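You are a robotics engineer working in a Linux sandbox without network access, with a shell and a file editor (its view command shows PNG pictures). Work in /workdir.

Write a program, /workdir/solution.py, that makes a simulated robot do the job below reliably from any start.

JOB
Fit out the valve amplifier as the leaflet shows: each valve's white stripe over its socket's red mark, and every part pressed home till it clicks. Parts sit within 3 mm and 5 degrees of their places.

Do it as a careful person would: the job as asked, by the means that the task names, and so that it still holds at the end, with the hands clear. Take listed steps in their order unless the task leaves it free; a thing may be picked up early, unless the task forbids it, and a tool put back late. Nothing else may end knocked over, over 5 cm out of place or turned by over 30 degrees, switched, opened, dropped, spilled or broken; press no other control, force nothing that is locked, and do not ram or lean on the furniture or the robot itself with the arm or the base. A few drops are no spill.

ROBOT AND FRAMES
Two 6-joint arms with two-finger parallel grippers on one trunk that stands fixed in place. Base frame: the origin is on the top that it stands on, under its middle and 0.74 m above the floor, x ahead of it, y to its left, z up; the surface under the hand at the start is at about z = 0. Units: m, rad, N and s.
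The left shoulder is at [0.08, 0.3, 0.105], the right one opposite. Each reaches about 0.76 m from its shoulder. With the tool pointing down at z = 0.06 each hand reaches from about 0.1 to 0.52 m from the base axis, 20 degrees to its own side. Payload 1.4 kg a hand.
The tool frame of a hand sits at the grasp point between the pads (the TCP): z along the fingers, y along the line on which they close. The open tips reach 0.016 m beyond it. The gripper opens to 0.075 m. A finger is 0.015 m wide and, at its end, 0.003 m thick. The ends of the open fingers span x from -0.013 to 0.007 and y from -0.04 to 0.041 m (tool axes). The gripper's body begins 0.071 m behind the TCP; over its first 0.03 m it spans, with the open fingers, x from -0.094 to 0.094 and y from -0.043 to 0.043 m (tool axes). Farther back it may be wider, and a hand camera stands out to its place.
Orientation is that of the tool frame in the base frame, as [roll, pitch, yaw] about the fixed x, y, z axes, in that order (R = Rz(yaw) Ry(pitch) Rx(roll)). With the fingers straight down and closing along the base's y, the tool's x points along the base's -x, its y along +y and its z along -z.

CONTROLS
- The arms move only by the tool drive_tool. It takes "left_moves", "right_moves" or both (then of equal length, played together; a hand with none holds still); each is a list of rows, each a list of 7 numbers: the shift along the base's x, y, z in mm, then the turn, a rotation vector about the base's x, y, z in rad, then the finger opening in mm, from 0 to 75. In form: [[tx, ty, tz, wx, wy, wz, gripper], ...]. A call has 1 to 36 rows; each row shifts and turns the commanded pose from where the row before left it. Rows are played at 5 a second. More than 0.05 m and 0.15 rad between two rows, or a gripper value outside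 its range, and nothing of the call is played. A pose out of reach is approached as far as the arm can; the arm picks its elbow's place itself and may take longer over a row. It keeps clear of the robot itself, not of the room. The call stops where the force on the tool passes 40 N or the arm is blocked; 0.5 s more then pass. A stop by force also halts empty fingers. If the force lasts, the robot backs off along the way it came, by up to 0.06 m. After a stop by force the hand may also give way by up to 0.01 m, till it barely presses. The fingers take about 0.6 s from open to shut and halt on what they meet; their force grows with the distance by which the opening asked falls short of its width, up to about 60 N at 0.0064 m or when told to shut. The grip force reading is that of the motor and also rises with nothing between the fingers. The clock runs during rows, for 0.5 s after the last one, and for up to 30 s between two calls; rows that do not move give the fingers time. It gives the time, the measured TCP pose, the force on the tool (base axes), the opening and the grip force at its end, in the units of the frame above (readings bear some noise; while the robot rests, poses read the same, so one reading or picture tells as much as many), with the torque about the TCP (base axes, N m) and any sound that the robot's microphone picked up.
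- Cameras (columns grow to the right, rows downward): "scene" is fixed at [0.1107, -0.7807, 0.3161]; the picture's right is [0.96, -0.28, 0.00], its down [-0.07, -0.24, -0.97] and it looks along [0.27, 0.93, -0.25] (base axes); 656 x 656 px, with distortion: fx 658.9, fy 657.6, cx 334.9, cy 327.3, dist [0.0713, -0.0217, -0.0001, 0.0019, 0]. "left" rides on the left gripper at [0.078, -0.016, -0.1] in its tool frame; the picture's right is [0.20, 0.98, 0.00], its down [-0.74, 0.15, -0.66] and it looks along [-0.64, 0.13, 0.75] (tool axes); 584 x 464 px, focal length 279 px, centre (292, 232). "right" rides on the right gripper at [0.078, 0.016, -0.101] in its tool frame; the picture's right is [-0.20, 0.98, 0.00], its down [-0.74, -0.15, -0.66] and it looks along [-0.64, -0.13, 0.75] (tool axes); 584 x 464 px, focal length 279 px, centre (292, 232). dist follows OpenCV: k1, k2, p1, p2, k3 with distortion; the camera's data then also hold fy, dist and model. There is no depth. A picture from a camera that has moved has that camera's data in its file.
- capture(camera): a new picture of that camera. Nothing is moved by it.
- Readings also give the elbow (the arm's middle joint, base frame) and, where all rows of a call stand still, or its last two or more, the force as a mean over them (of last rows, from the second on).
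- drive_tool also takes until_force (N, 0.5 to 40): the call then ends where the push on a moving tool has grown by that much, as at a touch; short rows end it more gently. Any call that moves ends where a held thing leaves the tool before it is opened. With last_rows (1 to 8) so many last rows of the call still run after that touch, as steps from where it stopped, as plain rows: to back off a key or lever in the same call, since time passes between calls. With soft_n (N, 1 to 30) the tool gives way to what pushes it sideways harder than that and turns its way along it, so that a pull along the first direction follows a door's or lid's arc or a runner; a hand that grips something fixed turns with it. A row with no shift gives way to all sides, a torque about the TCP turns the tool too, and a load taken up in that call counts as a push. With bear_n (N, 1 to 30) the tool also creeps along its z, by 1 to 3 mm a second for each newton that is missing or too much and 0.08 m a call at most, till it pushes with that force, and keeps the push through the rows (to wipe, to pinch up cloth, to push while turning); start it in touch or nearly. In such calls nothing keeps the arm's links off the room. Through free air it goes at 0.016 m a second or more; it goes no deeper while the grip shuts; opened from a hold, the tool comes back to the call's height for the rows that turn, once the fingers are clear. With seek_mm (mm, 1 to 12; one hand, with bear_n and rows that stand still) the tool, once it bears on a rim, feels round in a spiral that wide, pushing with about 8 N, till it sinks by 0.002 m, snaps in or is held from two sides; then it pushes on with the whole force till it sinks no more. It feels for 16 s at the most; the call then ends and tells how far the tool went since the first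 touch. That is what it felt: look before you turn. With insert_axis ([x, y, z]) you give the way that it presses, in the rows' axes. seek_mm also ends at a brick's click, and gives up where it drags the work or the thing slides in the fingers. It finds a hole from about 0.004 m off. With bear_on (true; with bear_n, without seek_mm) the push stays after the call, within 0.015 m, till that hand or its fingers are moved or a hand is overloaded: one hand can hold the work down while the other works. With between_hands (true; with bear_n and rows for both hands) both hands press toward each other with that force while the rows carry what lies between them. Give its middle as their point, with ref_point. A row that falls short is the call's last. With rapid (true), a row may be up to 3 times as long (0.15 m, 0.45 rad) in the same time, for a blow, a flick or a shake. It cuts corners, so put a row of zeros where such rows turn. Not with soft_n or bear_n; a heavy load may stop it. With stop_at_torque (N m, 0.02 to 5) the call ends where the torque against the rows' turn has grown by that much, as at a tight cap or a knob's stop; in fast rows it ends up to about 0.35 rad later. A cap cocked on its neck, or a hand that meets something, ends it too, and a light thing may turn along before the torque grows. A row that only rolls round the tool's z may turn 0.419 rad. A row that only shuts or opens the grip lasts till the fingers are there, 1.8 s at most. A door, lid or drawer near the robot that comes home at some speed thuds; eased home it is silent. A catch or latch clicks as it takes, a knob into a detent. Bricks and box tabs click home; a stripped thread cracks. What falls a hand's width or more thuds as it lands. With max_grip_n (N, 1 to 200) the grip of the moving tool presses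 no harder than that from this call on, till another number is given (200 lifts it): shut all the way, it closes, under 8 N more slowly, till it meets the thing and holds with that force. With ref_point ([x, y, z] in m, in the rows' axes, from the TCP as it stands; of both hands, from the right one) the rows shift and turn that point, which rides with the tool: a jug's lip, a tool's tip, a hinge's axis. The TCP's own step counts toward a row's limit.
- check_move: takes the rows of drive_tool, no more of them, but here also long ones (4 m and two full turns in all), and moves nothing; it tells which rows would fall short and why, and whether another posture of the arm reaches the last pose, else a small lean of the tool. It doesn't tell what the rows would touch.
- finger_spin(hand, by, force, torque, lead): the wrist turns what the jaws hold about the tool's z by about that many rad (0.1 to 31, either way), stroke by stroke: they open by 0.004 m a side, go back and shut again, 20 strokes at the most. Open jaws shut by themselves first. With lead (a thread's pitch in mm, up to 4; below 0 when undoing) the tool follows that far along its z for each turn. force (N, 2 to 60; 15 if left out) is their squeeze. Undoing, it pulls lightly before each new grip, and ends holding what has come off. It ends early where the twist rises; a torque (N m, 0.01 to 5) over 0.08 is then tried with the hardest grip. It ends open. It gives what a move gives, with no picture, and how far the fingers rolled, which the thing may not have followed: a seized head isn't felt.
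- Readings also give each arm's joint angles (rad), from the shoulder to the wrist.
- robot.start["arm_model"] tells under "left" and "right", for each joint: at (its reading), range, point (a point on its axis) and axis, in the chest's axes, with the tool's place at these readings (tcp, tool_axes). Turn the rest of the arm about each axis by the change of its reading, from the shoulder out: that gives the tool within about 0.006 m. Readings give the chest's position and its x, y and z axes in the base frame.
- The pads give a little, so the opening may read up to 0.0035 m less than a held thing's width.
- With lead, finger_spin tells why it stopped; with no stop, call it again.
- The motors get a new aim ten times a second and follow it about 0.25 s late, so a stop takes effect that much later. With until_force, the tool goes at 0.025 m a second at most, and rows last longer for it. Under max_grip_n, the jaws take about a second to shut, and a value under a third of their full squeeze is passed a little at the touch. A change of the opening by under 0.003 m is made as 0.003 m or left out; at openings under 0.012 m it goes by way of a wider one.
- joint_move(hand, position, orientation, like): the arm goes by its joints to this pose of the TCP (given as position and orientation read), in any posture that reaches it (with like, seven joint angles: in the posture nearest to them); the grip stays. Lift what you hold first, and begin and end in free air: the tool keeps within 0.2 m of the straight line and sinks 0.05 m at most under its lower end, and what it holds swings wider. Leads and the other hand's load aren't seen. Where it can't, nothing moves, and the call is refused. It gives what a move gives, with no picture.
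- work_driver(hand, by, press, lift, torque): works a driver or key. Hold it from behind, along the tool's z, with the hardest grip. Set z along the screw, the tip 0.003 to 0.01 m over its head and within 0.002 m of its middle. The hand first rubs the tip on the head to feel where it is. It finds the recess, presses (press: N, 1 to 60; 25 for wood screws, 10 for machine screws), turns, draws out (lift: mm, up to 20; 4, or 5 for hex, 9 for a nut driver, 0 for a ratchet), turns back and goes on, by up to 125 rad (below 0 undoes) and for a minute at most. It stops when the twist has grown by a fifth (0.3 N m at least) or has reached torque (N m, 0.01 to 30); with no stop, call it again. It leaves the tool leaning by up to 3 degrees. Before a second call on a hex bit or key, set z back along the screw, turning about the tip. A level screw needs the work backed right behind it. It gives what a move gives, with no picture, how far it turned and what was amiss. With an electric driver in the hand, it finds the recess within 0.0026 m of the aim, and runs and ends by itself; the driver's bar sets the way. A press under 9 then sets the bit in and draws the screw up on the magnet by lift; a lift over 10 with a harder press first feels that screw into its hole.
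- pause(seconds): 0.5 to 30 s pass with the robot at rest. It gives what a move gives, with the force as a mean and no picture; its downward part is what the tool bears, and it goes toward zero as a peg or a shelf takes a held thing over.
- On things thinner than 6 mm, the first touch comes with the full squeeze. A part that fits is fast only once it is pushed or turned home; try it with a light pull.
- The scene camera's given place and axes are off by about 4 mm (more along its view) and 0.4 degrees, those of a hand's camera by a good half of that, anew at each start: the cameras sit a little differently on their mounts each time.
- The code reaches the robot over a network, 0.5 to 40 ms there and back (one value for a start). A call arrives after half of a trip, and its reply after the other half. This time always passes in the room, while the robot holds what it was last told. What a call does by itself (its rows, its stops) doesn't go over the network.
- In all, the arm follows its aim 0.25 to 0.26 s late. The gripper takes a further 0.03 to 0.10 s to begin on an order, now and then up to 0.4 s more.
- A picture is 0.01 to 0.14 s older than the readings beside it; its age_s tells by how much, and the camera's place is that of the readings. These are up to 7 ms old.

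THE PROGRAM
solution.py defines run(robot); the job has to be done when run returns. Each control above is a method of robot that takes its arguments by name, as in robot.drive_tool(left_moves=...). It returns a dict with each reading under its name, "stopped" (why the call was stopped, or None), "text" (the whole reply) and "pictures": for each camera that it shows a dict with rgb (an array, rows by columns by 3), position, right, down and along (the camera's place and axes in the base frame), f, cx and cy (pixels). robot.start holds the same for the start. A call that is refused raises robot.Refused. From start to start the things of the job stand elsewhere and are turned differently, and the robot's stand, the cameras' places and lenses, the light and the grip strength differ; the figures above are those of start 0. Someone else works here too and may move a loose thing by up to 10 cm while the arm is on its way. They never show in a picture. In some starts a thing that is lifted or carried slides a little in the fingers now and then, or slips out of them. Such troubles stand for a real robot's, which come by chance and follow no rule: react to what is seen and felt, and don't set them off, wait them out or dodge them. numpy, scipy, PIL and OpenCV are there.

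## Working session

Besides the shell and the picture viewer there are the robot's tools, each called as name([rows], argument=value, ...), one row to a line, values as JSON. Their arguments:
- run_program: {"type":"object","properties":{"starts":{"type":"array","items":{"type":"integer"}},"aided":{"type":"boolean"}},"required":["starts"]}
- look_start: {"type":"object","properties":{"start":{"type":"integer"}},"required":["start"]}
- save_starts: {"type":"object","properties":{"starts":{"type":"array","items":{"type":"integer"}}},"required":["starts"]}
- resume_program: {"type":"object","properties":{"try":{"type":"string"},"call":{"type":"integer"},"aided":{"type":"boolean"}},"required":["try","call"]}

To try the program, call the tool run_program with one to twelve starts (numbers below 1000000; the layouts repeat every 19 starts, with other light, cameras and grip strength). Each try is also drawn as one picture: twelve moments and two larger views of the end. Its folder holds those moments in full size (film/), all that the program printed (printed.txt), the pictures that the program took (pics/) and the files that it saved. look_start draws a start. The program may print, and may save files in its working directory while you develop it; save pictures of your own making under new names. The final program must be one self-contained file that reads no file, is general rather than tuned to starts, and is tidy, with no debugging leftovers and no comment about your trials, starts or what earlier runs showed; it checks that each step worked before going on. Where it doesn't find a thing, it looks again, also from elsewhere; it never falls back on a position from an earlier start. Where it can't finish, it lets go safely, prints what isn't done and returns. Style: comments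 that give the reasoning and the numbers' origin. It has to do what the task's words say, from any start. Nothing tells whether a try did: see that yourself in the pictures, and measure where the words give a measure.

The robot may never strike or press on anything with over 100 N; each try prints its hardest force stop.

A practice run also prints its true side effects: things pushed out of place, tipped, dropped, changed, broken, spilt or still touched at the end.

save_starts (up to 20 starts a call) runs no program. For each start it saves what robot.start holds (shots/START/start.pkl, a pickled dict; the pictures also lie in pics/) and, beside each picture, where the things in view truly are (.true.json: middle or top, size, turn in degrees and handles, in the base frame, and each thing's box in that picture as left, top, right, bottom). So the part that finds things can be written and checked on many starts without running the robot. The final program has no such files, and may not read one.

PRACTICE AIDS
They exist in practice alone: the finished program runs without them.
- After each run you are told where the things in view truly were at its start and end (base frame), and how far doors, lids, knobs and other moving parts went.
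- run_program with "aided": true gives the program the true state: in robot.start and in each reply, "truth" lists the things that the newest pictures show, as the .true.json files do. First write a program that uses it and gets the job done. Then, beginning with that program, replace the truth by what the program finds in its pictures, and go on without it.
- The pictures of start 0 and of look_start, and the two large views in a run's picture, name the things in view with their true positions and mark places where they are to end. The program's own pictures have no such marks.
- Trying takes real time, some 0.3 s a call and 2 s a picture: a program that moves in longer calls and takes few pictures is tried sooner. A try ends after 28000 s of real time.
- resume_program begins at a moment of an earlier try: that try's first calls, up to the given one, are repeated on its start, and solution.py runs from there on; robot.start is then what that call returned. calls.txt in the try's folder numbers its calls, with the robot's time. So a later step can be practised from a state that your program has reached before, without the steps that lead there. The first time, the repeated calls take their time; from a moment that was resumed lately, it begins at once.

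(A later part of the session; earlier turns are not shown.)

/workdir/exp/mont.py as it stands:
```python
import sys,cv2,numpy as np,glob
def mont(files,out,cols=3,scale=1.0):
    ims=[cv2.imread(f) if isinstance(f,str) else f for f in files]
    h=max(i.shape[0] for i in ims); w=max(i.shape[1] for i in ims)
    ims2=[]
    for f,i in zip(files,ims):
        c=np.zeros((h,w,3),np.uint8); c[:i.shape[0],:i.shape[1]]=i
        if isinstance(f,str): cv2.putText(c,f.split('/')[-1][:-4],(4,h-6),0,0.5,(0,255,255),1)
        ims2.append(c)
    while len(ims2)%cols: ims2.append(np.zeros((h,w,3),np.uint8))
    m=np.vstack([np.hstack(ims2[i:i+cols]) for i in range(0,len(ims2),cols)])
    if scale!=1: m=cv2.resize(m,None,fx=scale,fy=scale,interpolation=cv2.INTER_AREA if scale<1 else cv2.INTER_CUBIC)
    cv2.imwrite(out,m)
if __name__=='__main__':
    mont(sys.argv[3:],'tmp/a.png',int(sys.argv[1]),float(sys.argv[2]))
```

```bash
cd /workdir; cat src/a_geometry.py src/b_edges.py src/c_hand.py
```

```text
import math

import cv2
import numpy as np
from scipy.spatial.transform import Rotation

MM = 0.001
DEG = math.pi / 180
UP = np.array([0.0, 0.0, 1.0])


# ---------------------------------------------------------------- geometry
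# A pose is a 4 x 4 matrix that takes a thing's own coordinates to its parent's.

def pose(position=(0, 0, 0), turn=None):
    out = np.eye(4)
    out[:3, 3] = position
    if turn is not None:
        out[:3, :3] = turn
    return out


def inverse(a):
    return pose(-a[:3, :3].T @ a[:3, 3], a[:3, :3].T)


def apply(a, points):
    return np.asarray(points) @ a[:3, :3].T + a[:3, 3]


def turn_by(vector):
    return cv2.Rodrigues(np.array(vector, float))[0]


def turn_vector(turn):
    return Rotation.from_matrix(turn).as_rotvec()


def about_z(angle):
    return turn_by([0, 0, angle])


def upright(x, y, z=0.0, yaw=0.0):
    return pose([x, y, z], about_z(yaw))


def yaw_of(a):
    return math.atan2(a[1, 0] - a[0, 1], a[0, 0] + a[1, 1])


def lean_of(a):
    return math.acos(min(1.0, a[2, 2]))


def wrap(angle):
    return (angle + math.pi) % (2 * math.pi) - math.pi


def length(v):
    return np.linalg.norm(v, axis=-1)


def unit(v):
    return v / np.maximum(length(v), 1e-12)[..., None]


def nudge(step):
    """The pose that shifts by step[:3] and turns by the rotation vector step[3:]."""
    return pose(step[:3], turn_by(step[3:]))


def step_between(a, b):
    """The step, in a's own axes, for which a @ nudge(step) is b."""
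    d = inverse(a) @ b
    return np.r_[d[:3, 3], turn_vector(d[:3, :3])]


class Solid:
    """An upright cylinder (one half width) or box (two) standing on the origin of its pose."""

    def __init__(self, place, half, height):
        self.place, self.half, self.height = place, np.atleast_1d(half), height

    def moved(self, by):
        return Solid(by @ self.place, self.half, self.height)

    def distance(self, points):
        p = (points - self.place[:3, 3]) @ self.place[:3, :3]
        rise = np.abs(p[..., 2] - self.height / 2) - self.height / 2
        if len(self.half) == 1:
            over = np.stack([np.hypot(p[..., 0], p[..., 1]) - self.half[0], rise], -1)
        else:
            over = np.concatenate([np.abs(p[..., :2]) - self.half, rise[..., None]], -1)
        return length(np.maximum(over, 0)) + np.minimum(over.max(-1), 0)

    def hides(self, eye, points):
        """Which points lie behind the solid. One on its near surface does not."""
        back = inverse(self.place)
        start = apply(back, eye)
        ray = apply(back, points) - start
        ray = np.where(np.abs(ray) < 1e-9, 1e-9, ray)
        spans = [(-start[2] / ray[:, 2], (self.height - start[2]) / ray[:, 2])]
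        if len(self.half) == 1:
            a, b = (ray[:, :2] ** 2).sum(1), ray[:, :2] @ start[:2]
            root = np.sqrt(np.maximum(b * b - a * (start[:2] @ start[:2] - self.half[0] ** 2), 0))
            spans.append(((-b - root) / a, (-b + root) / a))
        else:
            spans += [((-self.half[i] - start[i]) / ray[:, i], (self.half[i] - start[i]) / ray[:, i])
                      for i in (0, 1)]
        enter = np.maximum(np.max([np.minimum(*s) for s in spans], 0), 0)
        leave = np.minimum(np.min([np.maximum(*s) for s in spans], 0), 1)
        return (leave - enter) * length(ray) > 1.5 * MM


def cylinder(x, y, radius, low, high):
    """In millimetres, as are the other shapes of the things."""
    return Solid(upright(x * MM, y * MM, low * MM), radius * MM, (high - low) * MM)


def box(x, y, half_x, half_y, low, high):
    return Solid(upright(x * MM, y * MM, low * MM), [half_x * MM, half_y * MM], (high - low) * MM)


def hidden(solids, eye, points):
    out = np.zeros(len(points), bool)
    for solid in solids:
        out |= solid.hides(eye, points)
    return out


# ---------------------------------------------------------------- fitting shapes to pictures
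# The arms' readings are some millimetres and degrees off, but a hand's camera is rigid with its
# fingers. So whatever has to be exact is measured from that camera, by laying the known outline
# of a thing over the edges in the picture.

# What the inner side of an edge has more of than the outer side, as weights on red, green, blue.
ANY = np.zeros(3)
LIGHT = np.array([1, 1, 1]) / 3
DARK = -LIGHT
RED = np.array([1, -0.7, -0.3])
BLUE = np.array([-0.8, -0.2, 1])
YELLOW = np.array([0.6, 0.4, -1])


class Outline:
    """Points on the edges of a thing as seen from an eye, in the thing's own frame.

    Each has the normal of the plane through the eye and the edge, pointing to the outer side,
    the colour of the inner side and a weight. Shapes are given in millimetres.
    """

    def __init__(self, eye):
        self.eye, self.rows = np.asarray(eye) / MM, []

    def add(self, points, normals, colour, weight):
        n = len(points)
        self.rows.append(np.c_[points * MM, unit(normals), np.tile(colour, (n, 1)), np.full(n, weight)])

    def curve(self, points, tangents, outward, colour, weight):
        normals = np.cross(tangents, points - self.eye)
        self.add(points, normals * np.sign((normals * outward).sum(-1))[:, None], colour, weight)

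    def line(self, a, b, outward, colour=ANY, weight=1.0, pitch=3.0):
        a, b = np.array(a, float), np.array(b, float)
        n = max(2, int(length(b - a) / pitch))
        self.curve(a + np.outer((np.arange(n) + 0.5) / n, b - a), b - a, outward, colour, weight)

    def ring(self, centre, radius, colour=ANY, weight=1.0, half=None, pitch=2.0):
        """A level circle; half is "near" or "far" for a rim whose other half is another edge."""
        n = max(10, int(2 * math.pi * radius / pitch))
        angle = 2 * math.pi * (np.arange(n) + 0.5) / n
        out = np.c_[np.cos(angle), np.sin(angle), np.zeros(n)]
        if half:
            facing = out @ (self.eye - centre) > radius
            out = out[facing == (half == "near")]
        self.curve(centre + radius * out, np.cross(UP, out), out, colour, weight)

    def flanks(self, centre, profile, colour=ANY, weight=1.0, pitch=2.0):
        """The two sides of a turned shape, whose profile is a list of (height, radius)."""
        eye = self.eye - [*centre, 0]
        for (z0, r0), (z1, r1) in zip(profile, profile[1:]):
            n = max(1, int(math.hypot(z1 - z0, r1 - r0) / pitch))
            share = (np.arange(n) + 0.5) / n
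            z, r, slope = z0 + share * (z1 - z0), r0 + share * (r1 - r0), (r1 - r0) / (z1 - z0)
            cosine = (r - slope * (z - eye[2])) / max(math.hypot(eye[0], eye[1]), 1e-6)
            seen = np.abs(cosine) < 1
            z, r = z[seen], r[seen]
            for side in (-1, 1):
                angle = math.atan2(eye[1], eye[0]) + side * np.arccos(cosine[seen])
                c, s = np.cos(angle), np.sin(angle)
                self.add(np.c_[centre[0] + r * c, centre[1] + r * s, z],
                         np.c_[c, s, np.full(len(z), -slope)], colour, weight)

    def table(self, solids=()):
        """Rows of point, normal, colour and weight, less those behind the solids."""
        rows = np.vstack(self.rows)
        return rows[~hidden(solids, self.eye * MM, rows[:, :3])]


class Picture:
    def __init__(self, data):
        self.rgb = data["rgb"].astype(np.float32)
        self.smooth = cv2.GaussianBlur(self.rgb, (0, 0), 0.7)
        self.height, self.width = self.rgb.shape[:2]
        self.focal = np.array([data["f"], data.get("fy", data["f"])])
        self.centre = np.array([data["cx"], data["cy"]]) - 0.5
        self.bend = np.asarray(data.get("dist", [0, 0]))[:2]
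        axes = Rotation.from_matrix(np.array([data["right"], data["down"], data["along"]]).T)
        self.read = pose(data["position"], axes.as_matrix())
        self.open = np.ones((self.height, self.width), np.uint8)

    def pixels(self, points):
        """Where points, given in the camera's frame, show; far outside for those behind it."""
        depth = points[..., 2:]
        flat = np.clip(points[..., :2] / np.maximum(depth, 1e-6), -1.5, 1.5)
        r2 = (flat ** 2).sum(-1, keepdims=True)
        flat = flat * (1 + self.bend[0] * r2 + self.bend[1] * r2 ** 2)
        return np.where(depth > 0.01, flat * self.focal + self.centre, -999.0)

    def rays(self, pixels):
        flat = bent = (np.asarray(pixels, float) - self.centre) / self.focal
        for _ in range(4):
            r2 = (flat ** 2).sum(-1, keepdims=True)
            flat = bent / (1 + self.bend[0] * r2 + self.bend[1] * r2 ** 2)
        return np.concatenate([flat, np.ones_like(flat[..., :1])], -1)

    def shows(self, pixels, border=4):
        x, y = np.rint(pixels[..., 0]).astype(int), np.rint(pixels[..., 1]).astype(int)
        inside = (x >= border) & (y >= border) & (x < self.width - border) & (y < self.height - border)
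        return inside & (self.open[np.clip(y, 0, self.height - 1), np.clip(x, 0, self.width - 1)] > 0)

    def sample(self, pixels, image=None):
        image = self.smooth if image is None else image
        count = pixels[..., 0].size
        grid = np.zeros((-(-count // 256) * 256 + 256, 2), np.float32)
        grid[:count] = pixels.reshape(-1, 2)
        out = cv2.remap(image, grid.reshape(-1, 256, 2), None, cv2.INTER_LINEAR,
                        borderMode=cv2.BORDER_REPLICATE)
        return out.reshape(len(grid), -1)[:count].reshape(pixels.shape[:-1] + image.shape[2:])


class EdgeSearch:
    """The edges that a picture shows across an outline, within reach pixels of each of its points."""

    STEP = 0.5

    def __init__(self, picture, table, place, reach):
        pixels = picture.pixels(apply(place, table[:, :3]))
        seen = picture.shows(pixels)
        table, self.pixels = table[seen], pixels[seen]
        self.picture, self.points, self.weight = picture, table[:, :3], table[:, 9]
        self.normals = unit((table[:, 3:6] @ place[:3, :3].T)[:, :2])
        count = int(reach / self.STEP) + 3
        self.offsets = self.STEP * np.arange(-count, count + 1)
        across = self.pixels[:, None] + self.offsets[:, None] * self.normals[:, None]
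        along = (self.normals[:, ::-1] * [0.8, -0.8])[:, None]
        colours = sum(picture.sample(across + k * along) for k in (-1, 0, 1)) / 3
        fall = colours[:, :-2] - colours[:, 2:]
        keyed = (fall * table[:, None, 6:9]).sum(-1)
        free = ~table[:, 6:9].any(1)
        keyed[free] = length(fall[free]) / math.sqrt(3)
        self.offsets = self.offsets[1:-1]
        left, mid, right = keyed[:, :-2], keyed[:, 1:-1], keyed[:, 2:]
        peak = (mid > left) & (mid >= right) & picture.shows(across[:, 2:-2], 1)
        # Contrast counts against the brightness there, so that shade does not matter; it levels
        # off, so that one glaring edge does not outvote the right one.
        contrast = np.maximum(mid / (colours[:, 2:-2].mean(-1) + 40) - 0.012, 0) * peak
        strength = contrast ** 2 / (contrast ** 2 + 0.04 ** 2) * (1 + np.minimum(contrast, 0.3))
        exact = self.offsets[1:-1] + self.STEP * (right - left) / np.maximum(2 * (2 * mid - left - right), 1e-6)
        best = np.argsort(-strength, axis=1)[:, :2 + int(reach / 2)]
        self.strength = np.take_along_axis(strength, best, 1)
        self.found = np.take_along_axis(np.clip(exact, -99, 99), best, 1)

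    def shift(self, place):
        return ((self.picture.pixels(apply(place, self.points)) - self.pixels) * self.normals).sum(1)

    def pull(self, shift, blur):
        """For each point, how far off its likeliest edges lie, and how far to trust that (0 to 1)."""
        gap = self.found - shift[:, None]
        votes = self.strength * np.exp(-0.5 * (gap / blur) ** 2)
        total = votes.sum(1)
        return (votes * gap).sum(1) / np.maximum(total, 1e-9), total / (total + 0.15)

    def slopes(self, place):
        """How each point's shift grows with a nudge of the thing."""
        p = apply(place, self.points)
        flat = self.normals * self.picture.focal / p[:, 2:]
        push = np.c_[flat, -(flat * p[:, :2]).sum(1) / p[:, 2]] @ place[:3, :3]
        return np.c_[push, np.cross(self.points, push)]

    def score(self, shift, blur):
        votes = self.strength * np.exp(-0.5 * ((self.found - shift[..., None]) / blur) ** 2)
        return np.minimum(votes.max(-1), 1) @ self.weight


class Fit:
    """A thing's pose in a camera's frame, the covariance of a nudge of it, and how well it fits."""

    def __init__(self, place, spread, found, expected):
        self.place, self.spread, self.found = place, spread, found
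        self.share = found / max(expected, 1e-6)


# The edges' errors are not independent, so each is counted as if it were this many pixels off.
EDGE_NOISE = 1.0


def fit_outline(picture, outline, start, spread, prior=None, blurs=(3.0, 1.5, 0.8, 0.6)):
    """Moves a thing from start till its outline lies on the picture's edges.

    outline(eye) gives the table of edges. The prior pose (start, if none) with its covariance
    holds what the picture leaves open.
    """
    place, prior = start, start if prior is None else prior
    stiffness = information = np.linalg.inv(spread)
    for blur in blurs:
        search = EdgeSearch(picture, outline(inverse(place)[:3, 3]), place, 2.5 * blur + 1)
        if len(search.points) < 8:
            return Fit(start, spread, 0.0, 1.0)
        for _ in range(5):
            gap, trust = search.pull(search.shift(place), blur)
            slopes = search.slopes(place)
            weight = search.weight * trust / max(EDGE_NOISE, blur) ** 2
            information = stiffness + slopes.T @ (weight[:, None] * slopes)
            drive = slopes.T @ (weight * gap) + stiffness @ step_between(place, prior)
            place = place @ nudge(np.linalg.solve(information, drive))
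    return Fit(place, np.linalg.inv(information), search.score(search.shift(place), 0.8), search.weight.sum())


def search_outline(picture, outline, start, spread, tries=3):
    """Like fit_outline, for a start that may be farther off than the edges are apart.

    Poses are drawn from the prior, scored against the edges, and the best few are fitted.
    """
    table = outline(inverse(start)[:3, 3])
    table = table[::1 + len(table) // 250]
    probe = EdgeSearch(picture, table, start, 1)
    if len(probe.points) < 8:
        return Fit(start, spread, 0.0, 1.0)
    root = np.linalg.cholesky(spread)
    reach = float(np.clip(2.5 * np.median(length(probe.slopes(start) @ root)), 4, 30))
    search = EdgeSearch(picture, table, start, reach)
    slopes = search.slopes(start) @ root
    draws = np.random.default_rng(0).normal(size=(1500, 6))
    draws[0] = 0
    shifts = draws @ slopes.T
    scores = search.score(shifts, max(1.2, reach / 12)) / search.weight.sum() - 0.002 * (draws ** 2).sum(1)
    fits = []
    for _ in range(tries):
        best = int(np.argmax(scores))
        fits.append(fit_outline(picture, outline, start @ nudge(root @ draws[best]), spread, start,
                                (2.0, 1.2, 0.8, 0.6)))
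        scores[np.abs(shifts - shifts[best]).mean(1) < max(1.5, reach / 10)] = -1
    return max(fits, key=lambda fit: fit.found * fit.share)


def spread_of(shift, turn):
    """A covariance from deviations in millimetres and degrees, each one number or three."""
    return np.diag(np.r_[np.ones(3) * shift * MM, np.ones(3) * turn * DEG] ** 2)


# ---------------------------------------------------------------- the hand's shape
# In tool axes and millimetres, from square-on pictures of the gripper. A finger is a wedge: its
# edge on the camera's side is straight, the other sweeps back to the body.
# Rows: z, least x, greatest x, thickness.
FINGER = np.array([[16, -5, 7, 3], [0, -21, 8, 7], [-20, -39, 9, 12], [-40, -62, 9, 20],
                   [-51, -94, 10, 27], [-66, -94, 10, 27]], float)
BODY = (-94, 8, 47, -92, -64)


def finger_corners(side, opening, slices=FINGER):
    inner = opening / MM / 2
    return MM * np.array([[x, side * (inner + out), z] for z, low, high, thick in slices
                          for x in (low, high) for out in (0, thick)])


def mask_own_hand(picture, camera_in_tool, opening, margin=5):
    """Marks the part of a hand camera's picture that the gripper itself fills."""
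    low, high, half, back, front = BODY
    body = MM * np.array([[x, y, z] for x in (low, high) for y in (-half - 8, half + 8) for z in (back - 20, front)])
    pieces = [body] + [finger_corners(side, opening, FINGER[i:i + 2])
                       for side in (-1, 1) for i in range(len(FINGER) - 1)]
    filled = np.zeros_like(picture.open)
    for piece in pieces:
        pixels = picture.pixels(apply(inverse(camera_in_tool), piece))
        cv2.fillConvexPoly(filled, cv2.convexHull(np.rint(pixels).astype(np.int32)), 1)
    picture.open = 1 - cv2.dilate(filled, cv2.getStructuringElement(cv2.MORPH_ELLIPSE, (2 * margin + 1,) * 2))
```

```bash
cd /workdir; cat exp/base.py exp/kin.py exp/lib.py; cat solution.py | head -80
```

```text
import numpy as np, pickle, time, os
from scipy.spatial.transform import Rotation as Rot
DOWN=np.diag([-1.,1.,-1.])
def Rz(a): return Rot.from_euler('z',a).as_matrix()
def Ry(a): return Rot.from_euler('y',a).as_matrix()
def Rx(a): return Rot.from_euler('x',a).as_matrix()
class A:
    def __init__(s,robot):
        s.r=robot; s.last=robot.start; s.log=[]
    def pose(s,h):
        return np.array(s.last[h+'_position']),Rot.from_euler('xyz',s.last[h+'_orientation']).as_matrix()
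    def drive(s,h,rows,**k):
        t=time.time()
        s.last=s.r.drive_tool(**{h+'_moves':[list(map(float,r)) for r in rows]},**k)
        s.dt=time.time()-t
        return s.last
    def go(s,h,p,R,g=75,step=0.03,rest=1,**k):
        p0,R0=s.pose(h)
        d=np.array(p)-p0; w=Rot.from_matrix(R@R0.T).as_rotvec()
        n=max(1,int(np.ceil(max(np.linalg.norm(d)/step,np.linalg.norm(w)/0.12))))
        rows=[[*(d/n*1000),*(w/n),g]]*n+[[0]*6+[g]]*rest
        r=s.drive(h,rows,**k)
        p1,R1=s.pose(h)
        print('go',h,np.round(p,4),'err mm',np.round((p1-p)*1000,1),'deg',np.round(np.degrees(Rot.from_matrix(R1@R.T).as_rotvec()),2),'F',r[h+'_wrist_force'],'stop',r['stopped'],'pics',list(r.get('pictures',{})),'dt %.1f'%s.dt)
        return r
    def cap(s,c,tag=''):
        t=time.time()
        r=s.r.capture(camera=c)
        s.log.append((tag,c,r,dict(s.last)))
        print('cap',c,tag,'%.1f'%(time.time()-t))
        return r
    def save(s):
        pickle.dump(s.log,open('log.pkl','wb'))
import numpy as np, pickle
from scipy.spatial.transform import Rotation as Rot
IDX=[0,1,3,4,5,6]
class Kin:
    def __init__(s,start,h):
        m=start['arm_model'][h]; c=np.array(start['chest position'])
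        s.at=np.array(m['at'])[IDX]; s.rng=np.array(m['range'])[IDX]
        s.pt=np.array(m['point'])[IDX]+c; s.ax=np.array(m['axis'])[IDX]; s.ax/=np.linalg.norm(s.ax,axis=1)[:,None]
        s.tcp=np.array(m['tcp'])+c; s.R=Rot.from_matrix(np.array(m['tool_axes']).T).as_matrix()
    def fk(s,q,full=False):
        R=np.eye(3); t=np.zeros(3); P=[];Z=[]
        for i in range(6):
            P.append(R@s.pt[i]+t); Z.append(R@s.ax[i])
            Ri=Rot.from_rotvec(s.ax[i]*(q[i]-s.at[i])).as_matrix()
            t=t+R@(s.pt[i]-Ri@s.pt[i]); R=R@Ri
        if full: return R@s.tcp+t,R@s.R,np.array(P),np.array(Z)
        return R@s.tcp+t,R@s.R
    def ik(s,p,R,q0,it=40):
        q=np.array(q0,float)
        for _ in range(it):
            p1,R1,P,Z=s.fk(q,True)
            e=np.r_[p-p1,Rot.from_matrix(R@R1.T).as_rotvec()*0.2]
            if np.abs(e).max()<1e-5: return q
            J=np.vstack([np.cross(Z,p1-P).T,Z.T*0.2])
            d=np.linalg.solve(J.T@J+1e-5*np.eye(6),J.T@e)
            q+=d/max(1,np.abs(d).max()/0.4)
        return None
    def margin(s,q): return np.minimum(q-s.rng[:,0],s.rng[:,1]-q)
def tool(az,th): return Rz(np.radians(az))@Ry(-np.radians(th))@DOWN
def jgo(a,h,p,R,g=75,rest=1,sp=1.0):
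    k=Kin(a.r.start,h); q0=np.array(a.last[h+'_joint angles'])[IDX]
    q1=k.ik(np.array(p,float),R,q0)
    if q1 is None or k.margin(q1).min()<0:
        print('UNREACHABLE',p,None if q1 is None else k.margin(q1)); return None
    pp=[k.fk(q0+(q1-q0)*t) for t in np.linspace(0,1,21)]
    L=max(np.linalg.norm(pp[i+1][0]-pp[i][0])/0.035 for i in range(20)); W=max(Rot.from_matrix(pp[i+1][1]@pp[i][1].T).magnitude()/0.12 for i in range(20))
    n=max(1,int(np.ceil(max(L,W)*20/sp)))
    pp=[k.fk(q0+(q1-q0)*t) for t in np.linspace(0,1,n+1)]
    rows=[[*((pp[i+1][0]-pp[i][0])*1000),*Rot.from_matrix(pp[i+1][1]@pp[i][1].T).as_rotvec(),g] for i in range(n)]+[[0]*6+[g]]*rest
    for i in range(0,len(rows),36): r=a.drive(h,rows[i:i+36])
    p1,R1=a.pose(h)
    print('jgo',h,np.round(p,4),'err mm',np.round((p1-p)*1000,1),'deg',np.round(np.degrees(Rot.from_matrix(R1@R.T).as_rotvec()),2),'F',r[h+'_wrist_force'],'stop',r['stopped'],[x for x in r if 'reach' in x])
    return r
def look(a,h,tgt,dist,az,th,tag,up=0.4):
    R=tool(az,th); sg=1 if h=='left' else -1
    al=R@np.array([-0.64,0.13*sg,0.75]); dn=R@np.array([-0.74,0.15*sg,-0.66])
    d=al-up*dn; d/=np.linalg.norm(d)
    p=np.array(tgt)-d*dist-R@np.array([0.078,-0.016*sg,-0.1])
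    if jgo(a,h,p,R) is not None: a.cap(h,tag)
import numpy as np, pickle
from scipy.spatial.transform import Rotation as Rot
IDX=[0,1,3,4,5,6]
class Kin:
    def __init__(s,start,h):
        m=start['arm_model'][h]; c=np.array(start['chest position'])
        s.at=np.array(m['at'])[IDX]; s.rng=np.array(m['range'])[IDX]
        s.pt=np.array(m['point'])[IDX]+c; s.ax=np.array(m['axis'])[IDX]; s.ax/=np.linalg.norm(s.ax,axis=1)[:,None]
        s.tcp=np.array(m['tcp'])+c; s.R=Rot.from_matrix(np.array(m['tool_axes']).T).as_matrix()
    def fk(s,q,full=False):
        R=np.eye(3); t=np.zeros(3); P=[];Z=[]
        for i in range(6):
            P.append(R@s.pt[i]+t); Z.append(R@s.ax[i])
            Ri=Rot.from_rotvec(s.ax[i]*(q[i]-s.at[i])).as_matrix()
            t=t+R@(s.pt[i]-Ri@s.pt[i]); R=R@Ri
        if full: return R@s.tcp+t,R@s.R,np.array(P),np.array(Z)
        return R@s.tcp+t,R@s.R
    def ik(s,p,R,q0,it=40):
        q=np.array(q0,float)
        for _ in range(it):
            p1,R1,P,Z=s.fk(q,True)
            e=np.r_[p-p1,Rot.from_matrix(R@R1.T).as_rotvec()*0.2]
            if np.abs(e).max()<1e-5: return q
            J=np.vstack([np.cross(Z,p1-P).T,Z.T*0.2])
            d=np.linalg.solve(J.T@J+1e-5*np.eye(6),J.T@e)
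            q+=d/max(1,np.abs(d).max()/0.4)
        return None
    def margin(s,q): return np.minimum(q-s.rng[:,0],s.rng[:,1]-q)
import glob,sys,pickle
sys.path.insert(0,'/workdir/exp')
from mont import mont
for _f in sorted(glob.glob('/workdir/src/[a-z]_*.py')):
    exec(compile(open(_f).read(),_f,'exec'))
np.set_printoptions(precision=3,suppress=True,linewidth=200)
def overlay(picture,items,S=2,crop=None,flip=False,gamma=0.7):
    im=cv2.resize(((picture.rgb[...,::-1]/255)**gamma*255).astype(np.uint8),None,fx=S,fy=S,interpolation=cv2.INTER_CUBIC)
    allp=[]
    for table,place in items:
        s=EdgeSearch(picture,table,place,3)
        if not len(s.points): continue
        gap,tr=s.pull(s.shift(place),0.8)
        for p,t in zip(s.pixels,tr):
            cv2.circle(im,tuple(np.rint(((p+0.5)*S-0.5)*8).astype(int)),8,(0,255,0) if t>0.6 else (0,0,255),-1,cv2.LINE_AA,3)
        allp.append(s.pixels)
    if crop is True and allp:
        p=np.vstack(allp); lo=np.maximum(p.min(0)-12,0); hi=p.max(0)+12; crop=(*lo,*hi)
    if crop not in (None,True):
        x0,y0,x1,y1=[int(c*S) for c in crop]; im=im[y0:y1,x0:x1]
    return np.ascontiguousarray(im[::-1,::-1]) if flip else im
def read_tool(last,h): return pose(last[h+'_position'],Rotation.from_euler('xyz',last[h+'_orientation']).as_matrix())
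def load(run,tags=None):
    out=[]
    for tag,c,r,last in pickle.load(open(glob.glob(f'/workdir/runs/{run}*/log.pkl')[0],'rb')):
        if tags and tag not in tags: continue
        p=Picture(r['pictures'][c]); p.truth=r.get('truth'); p.last=last; p.tag=tag; p.cam=c
        if c!='scene':
            p.tool=read_tool(last,c); p.mount=inverse(p.tool)@p.read; mask_own_hand(p,p.mount,last[c+'_gripper_width'])
        out.append(p)
    return out
import numpy as np, pickle, time, os
from scipy.spatial.transform import Rotation as Rot
DOWN=np.diag([-1.,1.,-1.])
def Rz(a): return Rot.from_euler('z',a).as_matrix()
def Ry(a): return Rot.from_euler('y',a).as_matrix()
def Rx(a): return Rot.from_euler('x',a).as_matrix()
class A:
    def __init__(s,robot):
        s.r=robot; s.last=robot.start; s.log=[]
    def pose(s,h):
        return np.array(s.last[h+'_position']),Rot.from_euler('xyz',s.last[h+'_orientation']).as_matrix()
    def drive(s,h,rows,**k):
        t=time.time()
        s.last=s.r.drive_tool(**{h+'_moves':[list(map(float,r)) for r in rows]},**k)
        s.dt=time.time()-t
        return s.last
    def go(s,h,p,R,g=75,step=0.03,rest=1,**k):
        p0,R0=s.pose(h)
        d=np.array(p)-p0; w=Rot.from_matrix(R@R0.T).as_rotvec()
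        n=max(1,int(np.ceil(max(np.linalg.norm(d)/step,np.linalg.norm(w)/0.12))))
        rows=[[*(d/n*1000),*(w/n),g]]*n+[[0]*6+[g]]*rest
        r=s.drive(h,rows,**k)
        p1,R1=s.pose(h)
        print('go',h,np.round(p,4),'err mm',np.round((p1-p)*1000,1),'deg',np.round(np.degrees(Rot.from_matrix(R1@R.T).as_rotvec()),2),'F',r[h+'_wrist_force'],'stop',r['stopped'],'pics',list(r.get('pictures',{})),'dt %.1f'%s.dt)
        return r
    def cap(s,c,tag=''):
        t=time.time()
        r=s.r.capture(camera=c)
        s.log.append((tag,c,r,dict(s.last)))
        print('cap',c,tag,'%.1f'%(time.time()-t))
        return r
    def save(s):
        pickle.dump(s.log,open('log.pkl','wb'))
import numpy as np, pickle
from scipy.spatial.transform import Rotation as Rot
IDX=[0,1,3,4,5,6]
class Kin:
    def __init__(s,start,h):
        m=start['arm_model'][h]; c=np.array(start['chest position'])
        s.at=np.array(m['at'])[IDX]; s.rng=np.array(m['range'])[IDX]
        s.pt=np.array(m['point'])[IDX]+c; s.ax=np.array(m['axis'])[IDX]; s.ax/=np.linalg.norm(s.ax,axis=1)[:,None]
        s.tcp=np.array(m['tcp'])+c; s.R=Rot.from_matrix(np.array(m['tool_axes']).T).as_matrix()
    def fk(s,q,full=False):
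        R=np.eye(3); t=np.zeros(3); P=[];Z=[]
        for i in range(6):
            P.append(R@s.pt[i]+t); Z.append(R@s.ax[i])
            Ri=Rot.from_rotvec(s.ax[i]*(q[i]-s.at[i])).as_matrix()
            t=t+R@(s.pt[i]-Ri@s.pt[i]); R=R@Ri
        if full: return R@s.tcp+t,R@s.R,np.array(P),np.array(Z)
        return R@s.tcp+t,R@s.R
    def ik(s,p,R,q0,it=40):
        q=np.array(q0,float)
        for _ in range(it):
            p1,R1,P,Z=s.fk(q,True)
            e=np.r_[p-p1,Rot.from_matrix(R@R1.T).as_rotvec()*0.2]
            if np.abs(e).max()<1e-5: return q
            J=np.vstack([np.cross(Z,p1-P).T,Z.T*0.2])
            d=np.linalg.solve(J.T@J+1e-5*np.eye(6),J.T@e)
            q+=d/max(1,np.abs(d).max()/0.4)
        return None
    def margin(s,q): return np.minimum(q-s.rng[:,0],s.rng[:,1]-q)
def tool(az,th): return Rz(np.radians(az))@Ry(-np.radians(th))@DOWN
def jgo(a,h,p,R,g=75,rest=1,sp=1.0):
    k=Kin(a.r.start,h); q0=np.array(a.last[h+'_joint angles'])[IDX]
    q1=k.ik(np.array(p,float),R,q0)
    if q1 is None or k.margin(q1).min()<0:
        print('UNREACHABLE',p,None if q1 is None else k.margin(q1)); return None
    pp=[k.fk(q0+(q1-q0)*t) for t in np.linspace(0,1,21)]
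    L=max(np.linalg.norm(pp[i+1][0]-pp[i][0])/0.035 for i in range(20)); W=max(Rot.from_matrix(pp[i+1][1]@pp[i][1].T).magnitude()/0.12 for i in range(20))
    n=max(1,int(np.ceil(max(L,W)*20/sp)))
    pp=[k.fk(q0+(q1-q0)*t) for t in np.linspace(0,1,n+1)]
    rows=[[*((pp[i+1][0]-pp[i][0])*1000),*Rot.from_matrix(pp[i+1][1]@pp[i][1].T).as_rotvec(),g] for i in range(n)]+[[0]*6+[g]]*rest
    for i in range(0,len(rows),36): r=a.drive(h,rows[i:i+36])
    p1,R1=a.pose(h)
    print('jgo',h,np.round(p,4),'err mm',np.round((p1-p)*1000,1),'deg',np.round(np.degrees(Rot.from_matrix(R1@R.T).as_rotvec()),2),'F',r[h+'_wrist_force'],'stop',r['stopped'],[x for x in r if 'reach' in x])
    return r
def look(a,h,tgt,dist,az,th,tag,up=0.4):
    R=tool(az,th); sg=1 if h=='left' else -1
    al=R@np.array([-0.64,0.13*sg,0.75]); dn=R@np.array([-0.74,0.15*sg,-0.66])
    d=al-up*dn; d/=np.linalg.norm(d)
```

```bash
cd /workdir; cat exp/cal_amp2.py exp/cal_parts.py exp/cal_parts2.py exp/calib.py exp/t1.py; sed -n 80,200p solution.py
```

```text
from calib import *
G=dict(sp=68,sy0=-4.,deck=47.5,top=63.5,R=20.9,r=15.9,Rt=20.5,rt=15.5,a1=5.4,a2=6.2,y1=-6.05,y2=6.05,b1=4.59,b2=5.27,c1=-4.73,c2=5.14,h1=1.44,h2=2.04,m0=-17.4,n0=-13.3,mw=1.15,
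 cin=102.9,cout=114.6,ctop=47.,df=-83.,db=82.6,sx=36.,sy=-56.,sr=2.1,st=62.7,capy=59.8,capr=13.4,capt=89.,
 tx0=23.2,tx1=86.4,ty0=43.1,ty1=78.8,tt=96.,lb0=-80.7,lb1=-54.7,lv0=58.6,lv1=84.1,ly0=-67.6,ly1=-63.6,floor=0.,cout2=115.,nr=5.5,nz=49.5)
def amp(g,eye,i=0):
    globals().update(g); o=TO(eye); tag=o.tag
    for x,rad,rtop,holes,mk,ml in [(-sp,R,Rt,(a1,a2,y1,y2),m0,2.5),(0,r,rt,(b1,b2,c1,c2),n0,1.5),(sp,R,Rt,(a1,a2,y1,y2),m0,2.5)]:
        o.ring(np.array([x,sy0,top]),rtop,LIGHT,half='far'); tag('sock_far')
        o.ring(np.array([x,sy0,deck]),rad,LIGHT,half='near'); tag('sock_foot')
        o.flanks((x,sy0),[(deck,rad),(top-1,rad)],LIGHT); tag('sock_flank')
        for s in (-1,1):
            o.ring(np.array([x+s*holes[0],sy0+holes[2],top]),h1,DARK,0.6); o.ring(np.array([x+s*holes[1],sy0+holes[3],top]),h2,DARK,0.6); tag('holes')
            o.line([x+s*mw,sy0+mk-ml,top],[x+s*mw,sy0+mk+ml,top],[s,0,0],DARK,pitch=1.5); tag('mark')
    for s in (-1,1):
        o.line([s*cin,-80,ctop],[s*cin,80,ctop],[-s,0,0],RED); tag('cheek_in')
        if s*o.eye[0]<cout: o.line([s*cout,-80,ctop],[s*cout,80,ctop],[s,0,0],RED); tag('cheek_out')
        else: o.line([s*cout2,-80,floor],[s*cout2,80,floor],[s,0,0],RED); tag('cheek_foot')
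        o.ring(np.array([s*sx,sy,st]),sr,ANY,0.5); tag('shaft')
        if o.eye[1]<ty1: o.line([s*(tx0+4),ty1,tt],[s*(tx1-4),ty1,tt],[0,1,0],DARK); tag('t_back')
        if o.eye[1]>ty0: o.line([s*(tx0+4),ty0,tt],[s*(tx1-4),ty0,tt],[0,-1,0],DARK); tag('t_front')
        if s*o.eye[0]<tx1: o.line([s*tx1,ty0+4,tt],[s*tx1,ty1-4,tt],[s,0,0],DARK); tag('t_out')
        if s*o.eye[0]>tx0: o.line([s*tx0,ty0+4,tt],[s*tx0,ty1-4,tt],[-s,0,0],DARK); tag('t_in')
    o.line([-100,df,deck],[100,df,deck],[0,-1,0],DARK); tag('deck_f' if o.eye[1]>df else 'deck_f_near')
    if o.eye[1]<db: o.line([-100,db,deck],[100,db,deck],[0,1,0],DARK); tag('deck_b')
    else: o.line([-100,db,floor],[100,db,floor],[0,1,0],DARK); tag('back_foot')
    if o.eye[1]<df: o.line([-100,df,floor],[100,df,floor],[0,-1,0],DARK); tag('front_foot')
    o.ring(np.array([0,capy,capt]),capr,BLUE,half='far'); tag('cap_far'); o.ring(np.array([0,capy,deck]),capr,BLUE,half='near'); tag('cap_foot'); o.flanks((0,capy),[(deck,capr),(capt,capr)],BLUE); tag('cap_fl')
    for x0,x1 in ((lb0,lb1),(lv0,lv1)):
        o.line([x0,ly0,deck],[x1,ly0,deck],[0,-1,0],LIGHT); o.line([x0,ly1,deck],[x1,ly1,deck],[0,1,0],LIGHT); tag('label')
        o.line([x0,ly0+1,deck],[x0,ly1-1,deck],[-1,0,0],LIGHT); o.line([x1,ly0+1,deck],[x1,ly1-1,deck],[1,0,0],LIGHT); tag('label_end')
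    sol=[cylinder(-sp,sy0,R-.6,deck,top),cylinder(sp,sy0,R-.6,deck,top),cylinder(0,sy0,r-.6,deck,top),cylinder(0,capy,capr-.3,deck,capt),box(0,0,114,82,1,deck-1)]+[box(s*(tx0+tx1)/2,(ty0+ty1)/2,(tx1-tx0)/2,(ty1-ty0)/2,deck,tt) for s in (-1,1)]
    return o,sol
if __name__=='__main__':
    def ol(eye):
        o,s=amp(G,eye); return o.table(s)
    pics=[];places=[];meta=[]
    for run in ('007_start0','007_start5','007_start9','007_start11'):
        for p in load(run,['amp']):
            t=[t for t in p.truth if t['name']=='valve amplifier'][0]; A=upright(*t['centre'][:2],0,t['yaw']*DEG)
            st=inverse(p.read)@A
            # prior: the tool is off about its own point
            c=inverse(A)@p.tool; Ad=np.eye(6); Ad[:3,3:]=np.cross(np.eye(3),c[:3,3])
            f=search_outline(p,ol,st,Ad@spread_of(6,2.5)@Ad.T,tries=6)
            meta.append((run,p.cam,f.share,f.found,A,p.last,p.tool,p.mount)); pics.append(p); places.append(f.place)
    print(np.round([m[2] for m in meta],2))
    ok=[i for i,m in enumerate(meta) if m[2]>0.65]
    G2,pl=calibrate(amp,G,['sp','sy0','top','m0','n0','nr','nz'],[pics[i] for i in ok[::2]],[places[i] for i in ok[::2]],blurs=(1.5,1,0.7))
    G.update(G2)
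    out=[]
    for i in ok:
        f=fit_outline(pics[i],ol,places[i],spread_of(20,10),blurs=(1,0.7,0.6)); out.append((*meta[i],f.place,f.spread))
    pickle.dump(out,open('tmp/armerr.pkl','wb'))
from calib import *
def valve(g,eye,i):
    globals().update(g); o=TO(eye); c=np.zeros(3); Z=lambda z: np.array([0,0,z]); key=DARK if big else RED
    o.flanks((0,0),[(0.5,rb),(hb-0.5,rb)],key); o.tag('base_fl')
    o.ring(Z(0),rb0,key,half='near'); o.tag('base_foot')
    o.ring(Z(hb),rb1,key,half='far'); o.tag('base_far')
    o.ring(Z(hb),rb2,ANY,half='near',weight=0.3); o.tag('base_near')
    o.ring(Z(d1),rd,LIGHT,half='near'); o.tag('disc1')
    o.ring(Z(d2),rd,LIGHT,half='near'); o.tag('disc2')
    o.ring(Z(zg),rg,ANY,half='near'); o.tag('getter')
    o.flanks((0,0),[(zg,rg),(zg1,rg1),(zg2,rg2),(zt,0.1)],ANY); o.tag('dome')
    o.flanks((0,0),[(hb+2,p0),(z1,p1),(z2,p2),(z3,p3),(z4,p4),(zg,rg+0.3)],DARK,weight=0.5); o.tag('glass')
    if -o.eye[1]>rb+0.3*abs(o.eye[0]):
        for s in (-1,1): o.line([s*sw,-rs,s0],[s*sw,-rs,s1],[s,0,0],LIGHT,pitch=1.5)
        o.tag('stripe')
        o.line([-.5,-rs,s0],[.5,-rs,s0],[0,0,-1],LIGHT); o.line([-.5,-rs,s1],[.5,-rs,s1],[0,0,1],LIGHT); o.tag('stripe_end')
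    o.flanks((0,0),[(-hs,rst),(0,rst)],ANY,weight=0.5); o.tag('stand_fl')
    o.ring(Z(0),rst,ANY,half='near',weight=0.5); o.tag('stand_near')
    o.ring(Z(-hs),rst,ANY,half='near',weight=0.5); o.tag('stand_foot')
    return o,[cylinder(0,0,rb-1,0,hb-1),cylinder(0,0,rd-.5,d1-2,d1-0.2),cylinder(0,0,rd-.5,d2-2,d2-0.2),cylinder(0,0,6,d1,d2),cylinder(0,0,rg-2,zg+1,zg+4)]
BIG=dict(big=1,rb=16.,rb0=16.,rb1=16.,rb2=16.,hb=22.,d1=34.,d2=71.,rd=12.,zg=86.,rg=11.5,zg1=89.,rg1=9.,zg2=92.,rg2=4.5,zt=93.,p0=15.,z1=45.,p1=17.,z2=57.,p2=18.,z3=66.,p3=17.,z4=76.,p4=13.,sw=1.2,rs=16.2,s0=2.,s1=21.,hs=15.,rst=20.)
SM=dict(big=0,rb=13.5,rb0=13.5,rb1=13.5,rb2=13.5,hb=20.,d1=29.,d2=50.,rd=10.,zg=58.,rg=11.,zg1=61.,rg1=8.5,zg2=63.,rg2=4.5,zt=64.,p0=12.7,z1=30.,p1=12.7,z2=40.,p2=12.7,z3=48.,p3=12.7,z4=54.,p4=12.5,sw=1.2,rs=13.7,s0=2.,s1=19.,hs=15.,rst=20.)
if __name__=='__main__':
  P=load('004',['valves']); ims=[]
  for G,spots in ((BIG,[(0.459,0.371),(0.389,0.375)]),(SM,[(0.319,0.379)])):
    pics=[];places=[]
    for k,p in enumerate(P):
        for xy in spots:
            st=inverse(p.read)@upright(*xy,0.019,-93*DEG)
            def ol(eye):
                o,s=valve(G,eye,0); return o.table(s)
            f=search_outline(p,ol,st,spread_of(5,2),tries=5)
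            print(k,xy,'%.2f %.0f'%(f.share,f.found),step_between(st,f.place)*[1000,1000,1000,57,57,57])
            if f.share>0.5 and f.found>70: pics.append(p); places.append(f.place)
    G2,places=calibrate(valve,G,['big','zt','z1','z2','z3','z4','zg1','zg2','rs'],pics,places)
    for p,pl in list(zip(pics,places))[:4]:
        o,s=valve(G2,inverse(pl)[:3,3],0); ims.append(overlay(p,[(o.table(s),pl)],S=3,crop=True,flip=True))
  mont(ims,'tmp/a.png',4)
from calib import *
Z=lambda z: np.array([0,0,z])
def band(o,lo,hi,ro,ri,name,key):
    o.flanks((0,0),[(lo,ro),(hi,ro)],key); o.tag(name+'_fl')
    if o.eye[2]>hi:
        o.ring(Z(hi),ro,key,half='far'); o.ring(Z(lo),ro,key,half='near'); o.tag(name+'_out')
        n=len(o.rows); o.ring(Z(lo),ri,-key,half='far'); o.ring(Z(hi),ri,-key,half='near'); 
        for k in (n,n+1):
            rw=o.rows[k]; z=(hi if k==n else lo)*MM; e=o.eye*MM
            q=e+(rw[:,:3]-e)*((z-e[2])/(rw[:,2]-e[2]))[:,None]
            o.rows[k]=rw[np.hypot(q[:,0],q[:,1])<ri*MM]
        o.tag(name+'_in')
def guard(g,eye,i):
    globals().update(g); o=TO(eye)
    band(o,0,b1,bo,bi,'bot',YELLOW); band(o,m0,m1,mo,mi,'mid',YELLOW); band(o,t0,t1,to,ti,'top',YELLOW)
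    o.ring(Z(t1),ti,ANY,half='far',weight=0.5); o.tag('top_rim_in')
    o.ring(Z(t1),to,ANY,half='near',weight=0.5); o.tag('top_rim_near')
    for k in range(6):
        a=ph+k*math.pi/3; c=(rr*math.cos(a),rr*math.sin(a))
        o.flanks(c,[(b1+2,rw),(m0-2,rw)],YELLOW,pitch=5); o.flanks(c,[(m1+2,rw),(t0-2,rw)],YELLOW,pitch=5)
    o.tag('rods')
    return o,[]
def can(g,eye,i):
    globals().update(g); o=TO(eye)
    o.ring(Z(h),ro,ANY,half='far'); o.tag('far'); o.ring(Z(h),ro,ANY,half='near'); o.tag('near'); o.ring(Z(h),ri,DARK); o.tag('hole')
    o.flanks((0,0),[(2,rf),(h,rf)],ANY); o.tag('fl')
    o.ring(Z(0),rf,ANY,half='near'); o.tag('foot')
    return o,[]
def knob(g,eye,i):
    globals().update(g); o=TO(eye)
    o.ring(Z(h),ro,ANY,half='far'); o.tag('far'); o.ring(Z(h),rn,ANY,half='near'); o.tag('near')
    o.flanks((0,0),[(1,rf),(h,rf)],ANY); o.tag('fl')
    o.ring(Z(0),rf,ANY,half='near'); o.tag('foot')
    return o,[]
GD=dict(b1=10.,bo=24.5,bi=21.5,m0=54.,m1=57.,mo=24.5,mi=21.5,t0=98.,t1=116.,to=24.5,ti=20.5,rr=23.,rw=1.2,ph=0.)
if __name__=='__main__':
  ims=[]
  for name,make,G,fixed,P,spots in (('guard',guard,GD,['t1','ph'],load('005',['guards','can']),[(0.387,-0.243,-90),(0.471,-0.237,-85)]),
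      ('can',can,dict(h=86.,ro=17.5,ri=6.5,rf=17.5),['h'],load('005',['guards','can']),[(0.316,-0.25,0)]),
      ('vol',knob,dict(h=20.,ro=15.5,rn=15.5,rf=15.5),['h'],load('005',['guards','can']),[(0.251,-0.255,0)]),
      ('bal',knob,dict(h=20.,ro=11.7,rn=11.7,rf=11.7),['h'],load('004',['valves']),[(0.244,0.383,0)])):
    pics=[];places=[]
    for k,p in enumerate(P):
        for x,y,yaw in spots:
            def ol(eye):
                o,s=make(G,eye,0); return o.table(s)
            best=None
            for dy in ((0,30) if name=='guard' else (0,)):
                st=inverse(p.read)@upright(x,y,0.004,(yaw+dy)*DEG)
                f=search_outline(p,ol,st,spread_of(5,2),tries=5)
                if best is None or f.found>best[0].found: best=(f,dy,st)
            f,dy,st=best
            print(name,k,x,dy,'%.2f %.0f'%(f.share,f.found),step_between(st,f.place)*[1000,1000,1000,57,57,57])
            if f.share>0.5 and f.found>50: pics.append(p); places.append(f.place)
    G2,places=calibrate(make,G,fixed,pics,places)
    for p,pl in list(zip(pics,places))[:4 if name=='guard' else 2]:
        o,s=make(G2,inverse(pl)[:3,3],0); ims.append(overlay(p,[(o.table(s),pl)],S=2.5,crop=True,flip=True))
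  mont(ims,'tmp/a.png',5)
from lib import *
def calibrate(make,G,fixed,pics,places,blurs=(2,1.5,1.0,0.8,0.6,0.6),reg=0.5,hold=(0,0,0,0,0,0),extra=None):
    """make(g,eye)->(Outline with .tags, solids)"""
    G=dict(G); free=[k for k in G if k not in fixed]; n=len(free); places=list(places)
    for blur in blurs:
      for it in range(2):
        H=np.zeros((n+6*len(pics),)*2); b=np.zeros(len(H)); stat={}
        for i,(p,pl) in enumerate(zip(pics,places)):
            eye=inverse(pl)[:3,3]; o,sol=make(G,eye,i); rows=np.vstack(o.rows)
            tags=np.concatenate([[t]*len(rw) for t,rw in zip(o.tags,o.rows)])
            vis=~hidden(sol,eye,rows[:,:3])&p.shows(p.pixels(apply(pl,rows[:,:3])))
            H[n+6*i:n+6*i+6,n+6*i:n+6*i+6]+=np.diag(np.r_[[1e4]*3,[1e2]*3]+np.array(hold)*1e9)
            if vis.sum()<8: continue
            s=EdgeSearch(p,rows[vis],pl,2.5*blur+1); gap,tr=s.pull(s.shift(pl),blur); Sl=s.slopes(pl)
            J=np.zeros((len(gap),len(H))); J[:,n+6*i:n+6*i+6]=Sl
            for j,k in enumerate(free):
                g=dict(G); g[k]+=1e-4; r2=np.vstack(make(g,eye,i)[0].rows)
                if len(r2)!=len(rows):
                    g[k]-=2e-4; r2=np.vstack(make(g,eye,i)[0].rows); sg=-1
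                else: sg=1
                if len(r2)==len(rows): J[:,j]=sg*((r2[vis,:3]-rows[vis,:3])*Sl[:,:3]).sum(1)/1e-4
            w=tr*s.weight
            H+=J.T@(w[:,None]*J); b+=J.T@(w*gap)
            for t,g_,t_ in zip(tags[vis],gap,tr): stat.setdefault(t,[]).append((g_,t_))
        H[range(n),range(n)]+=reg
        d=np.linalg.solve(H,b)
        for j,k in enumerate(free): G[k]+=d[j]
        places=[pl@nudge(d[n+6*i:n+6*i+6]) for i,pl in enumerate(places)]
    print({k:round(float(v),2) for k,v in G.items()})
    for t,v in stat.items():
        v=np.array(v); ok=v[:,1]>0.5; print('  ',t,len(v),'found %.2f'%ok.mean(),'%.2f %.2f'%(v[ok,0].mean(),v[ok,0].std()) if ok.any() else '')
    return G,places
class TO(Outline):
    def __init__(s,eye): super().__init__(eye); s.tags=[]
    def tag(s,n): s.tags.extend([n]*(len(s.rows)-len(s.tags)))
import sys; sys.path.insert(0,'exp')
from kin import *
from base import Rz,Ry,DOWN
np.set_printoptions(precision=4,suppress=True,linewidth=200)
st=pickle.load(open('shots/7/start.pkl','rb'))
k=Kin(st,'left')
L=pickle.load(open('runs/003_start7/log.pkl','rb'))
for tag,c,r,last in L[:-1]:
    q=np.array(last['left_joint angles'])[IDX]
    p,R=k.fk(q); Rr=Rot.from_euler('xyz',last['left_orientation']).as_matrix()
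    pic=r['pictures']['left']; Rc=np.array([pic['right'],pic['down'],pic['along']]).T
    print(q,(p-last['left_position'])*1000,np.degrees(Rot.from_matrix(R@Rr.T).as_rotvec()), Rr.T@(pic['position']-last['left_position']),Rot.from_matrix(Rr.T@Rc).as_rotvec())
st=pickle.load(open('shots/0/start.pkl','rb'))
k=Kin(st,'left')
print('max z for radius (rows) and outward pitch (cols)')
ths=[-10,0,5,10,15,20,30,40,50,60,75,90]
print('     ',ths)
for r in np.arange(0.15,0.62,0.04):
    row=[]
    for th in ths:
        zs=[]; q0=k.at.copy()
        for z in np.arange(0.0,0.5,0.01):
            q=k.ik(np.array([0.06+r,0.3,z]),Ry(-np.radians(th))@DOWN,q0)
            if q is not None and k.margin(q).min()>0.0: zs.append(z); q0=q
        row.append('%2d-%2d'%(min(zs)*100+.1,max(zs)*100+.1) if zs else '  -  ')
    print('%.2f'%r,*row)
    d=al-up*dn; d/=np.linalg.norm(d)
    p=np.array(tgt)-d*dist-R@np.array([0.078,-0.016*sg,-0.1])
    if jgo(a,h,p,R) is not None: a.cap(h,tag)
def run(robot):
    a=A(robot)
    T={t['name']:t for t in robot.start['truth']}
    C=np.array(T['valve amplifier']['centre']); C[2]=0.055
    rng=np.random.default_rng(int(C[0]*1000))
    for h,sg in (('left',1),('right',-1)):
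        p,R=a.pose(h); base=np.array([0.06,0.3*sg]); d=p[:2]-base
        jgo(a,h,[*(base+d*0.85),0.24],tool(np.degrees(np.arctan2(d[1],d[0])),25))
        jgo(a,h,[0.28,0.36*sg,0.26],tool(0,30))
    for h,sg in (('left',1),('right',-1)):
        k=Kin(robot.start,h); n=0; b=np.degrees(np.arctan2(C[1]-0.3*sg,C[0]-0.06))
        jgo(a,h,[0.28,0.15*sg,0.24],tool(b,30))
        for _ in range(2000):
            az=b+rng.uniform(-100,100); th=rng.uniform(-15,50); dist=rng.uniform(0.18,0.32)
            R=tool(az,th); al=R@np.array([-0.64,0.13*sg,0.75]); dn=R@np.array([-0.74,0.15*sg,-0.66])
            d=al-rng.uniform(0.25,0.55)*dn; d/=np.linalg.norm(d)
            cam=C-d*dist+np.r_[rng.uniform(-0.03,0.03,2),0]; p=cam-R@np.array([0.078,-0.016*sg,-0.1])
            if p[2]<0.135 or cam[2]<0.15 or p[0]>0.42 or cam[0]>0.45: continue
            q=k.ik(p,R,k.at*[0,1,1,1,1,0])
            if q is None or k.margin(q).min()<0.03: continue
            q0=np.array(a.last[h+'_joint angles'])[IDX]
            if min(k.fk(q0+(q-q0)*t)[0][2] for t in np.linspace(0,1,10))<0.13: continue
            jgo(a,h,p,R); a.cap(h,'amp'); n+=1
            if n==16: break
        jgo(a,h,[0.28,0.15*sg,0.24],tool(b,30))
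        jgo(a,h,[0.28,0.36*sg,0.26],tool(0,30))
    a.save()
```

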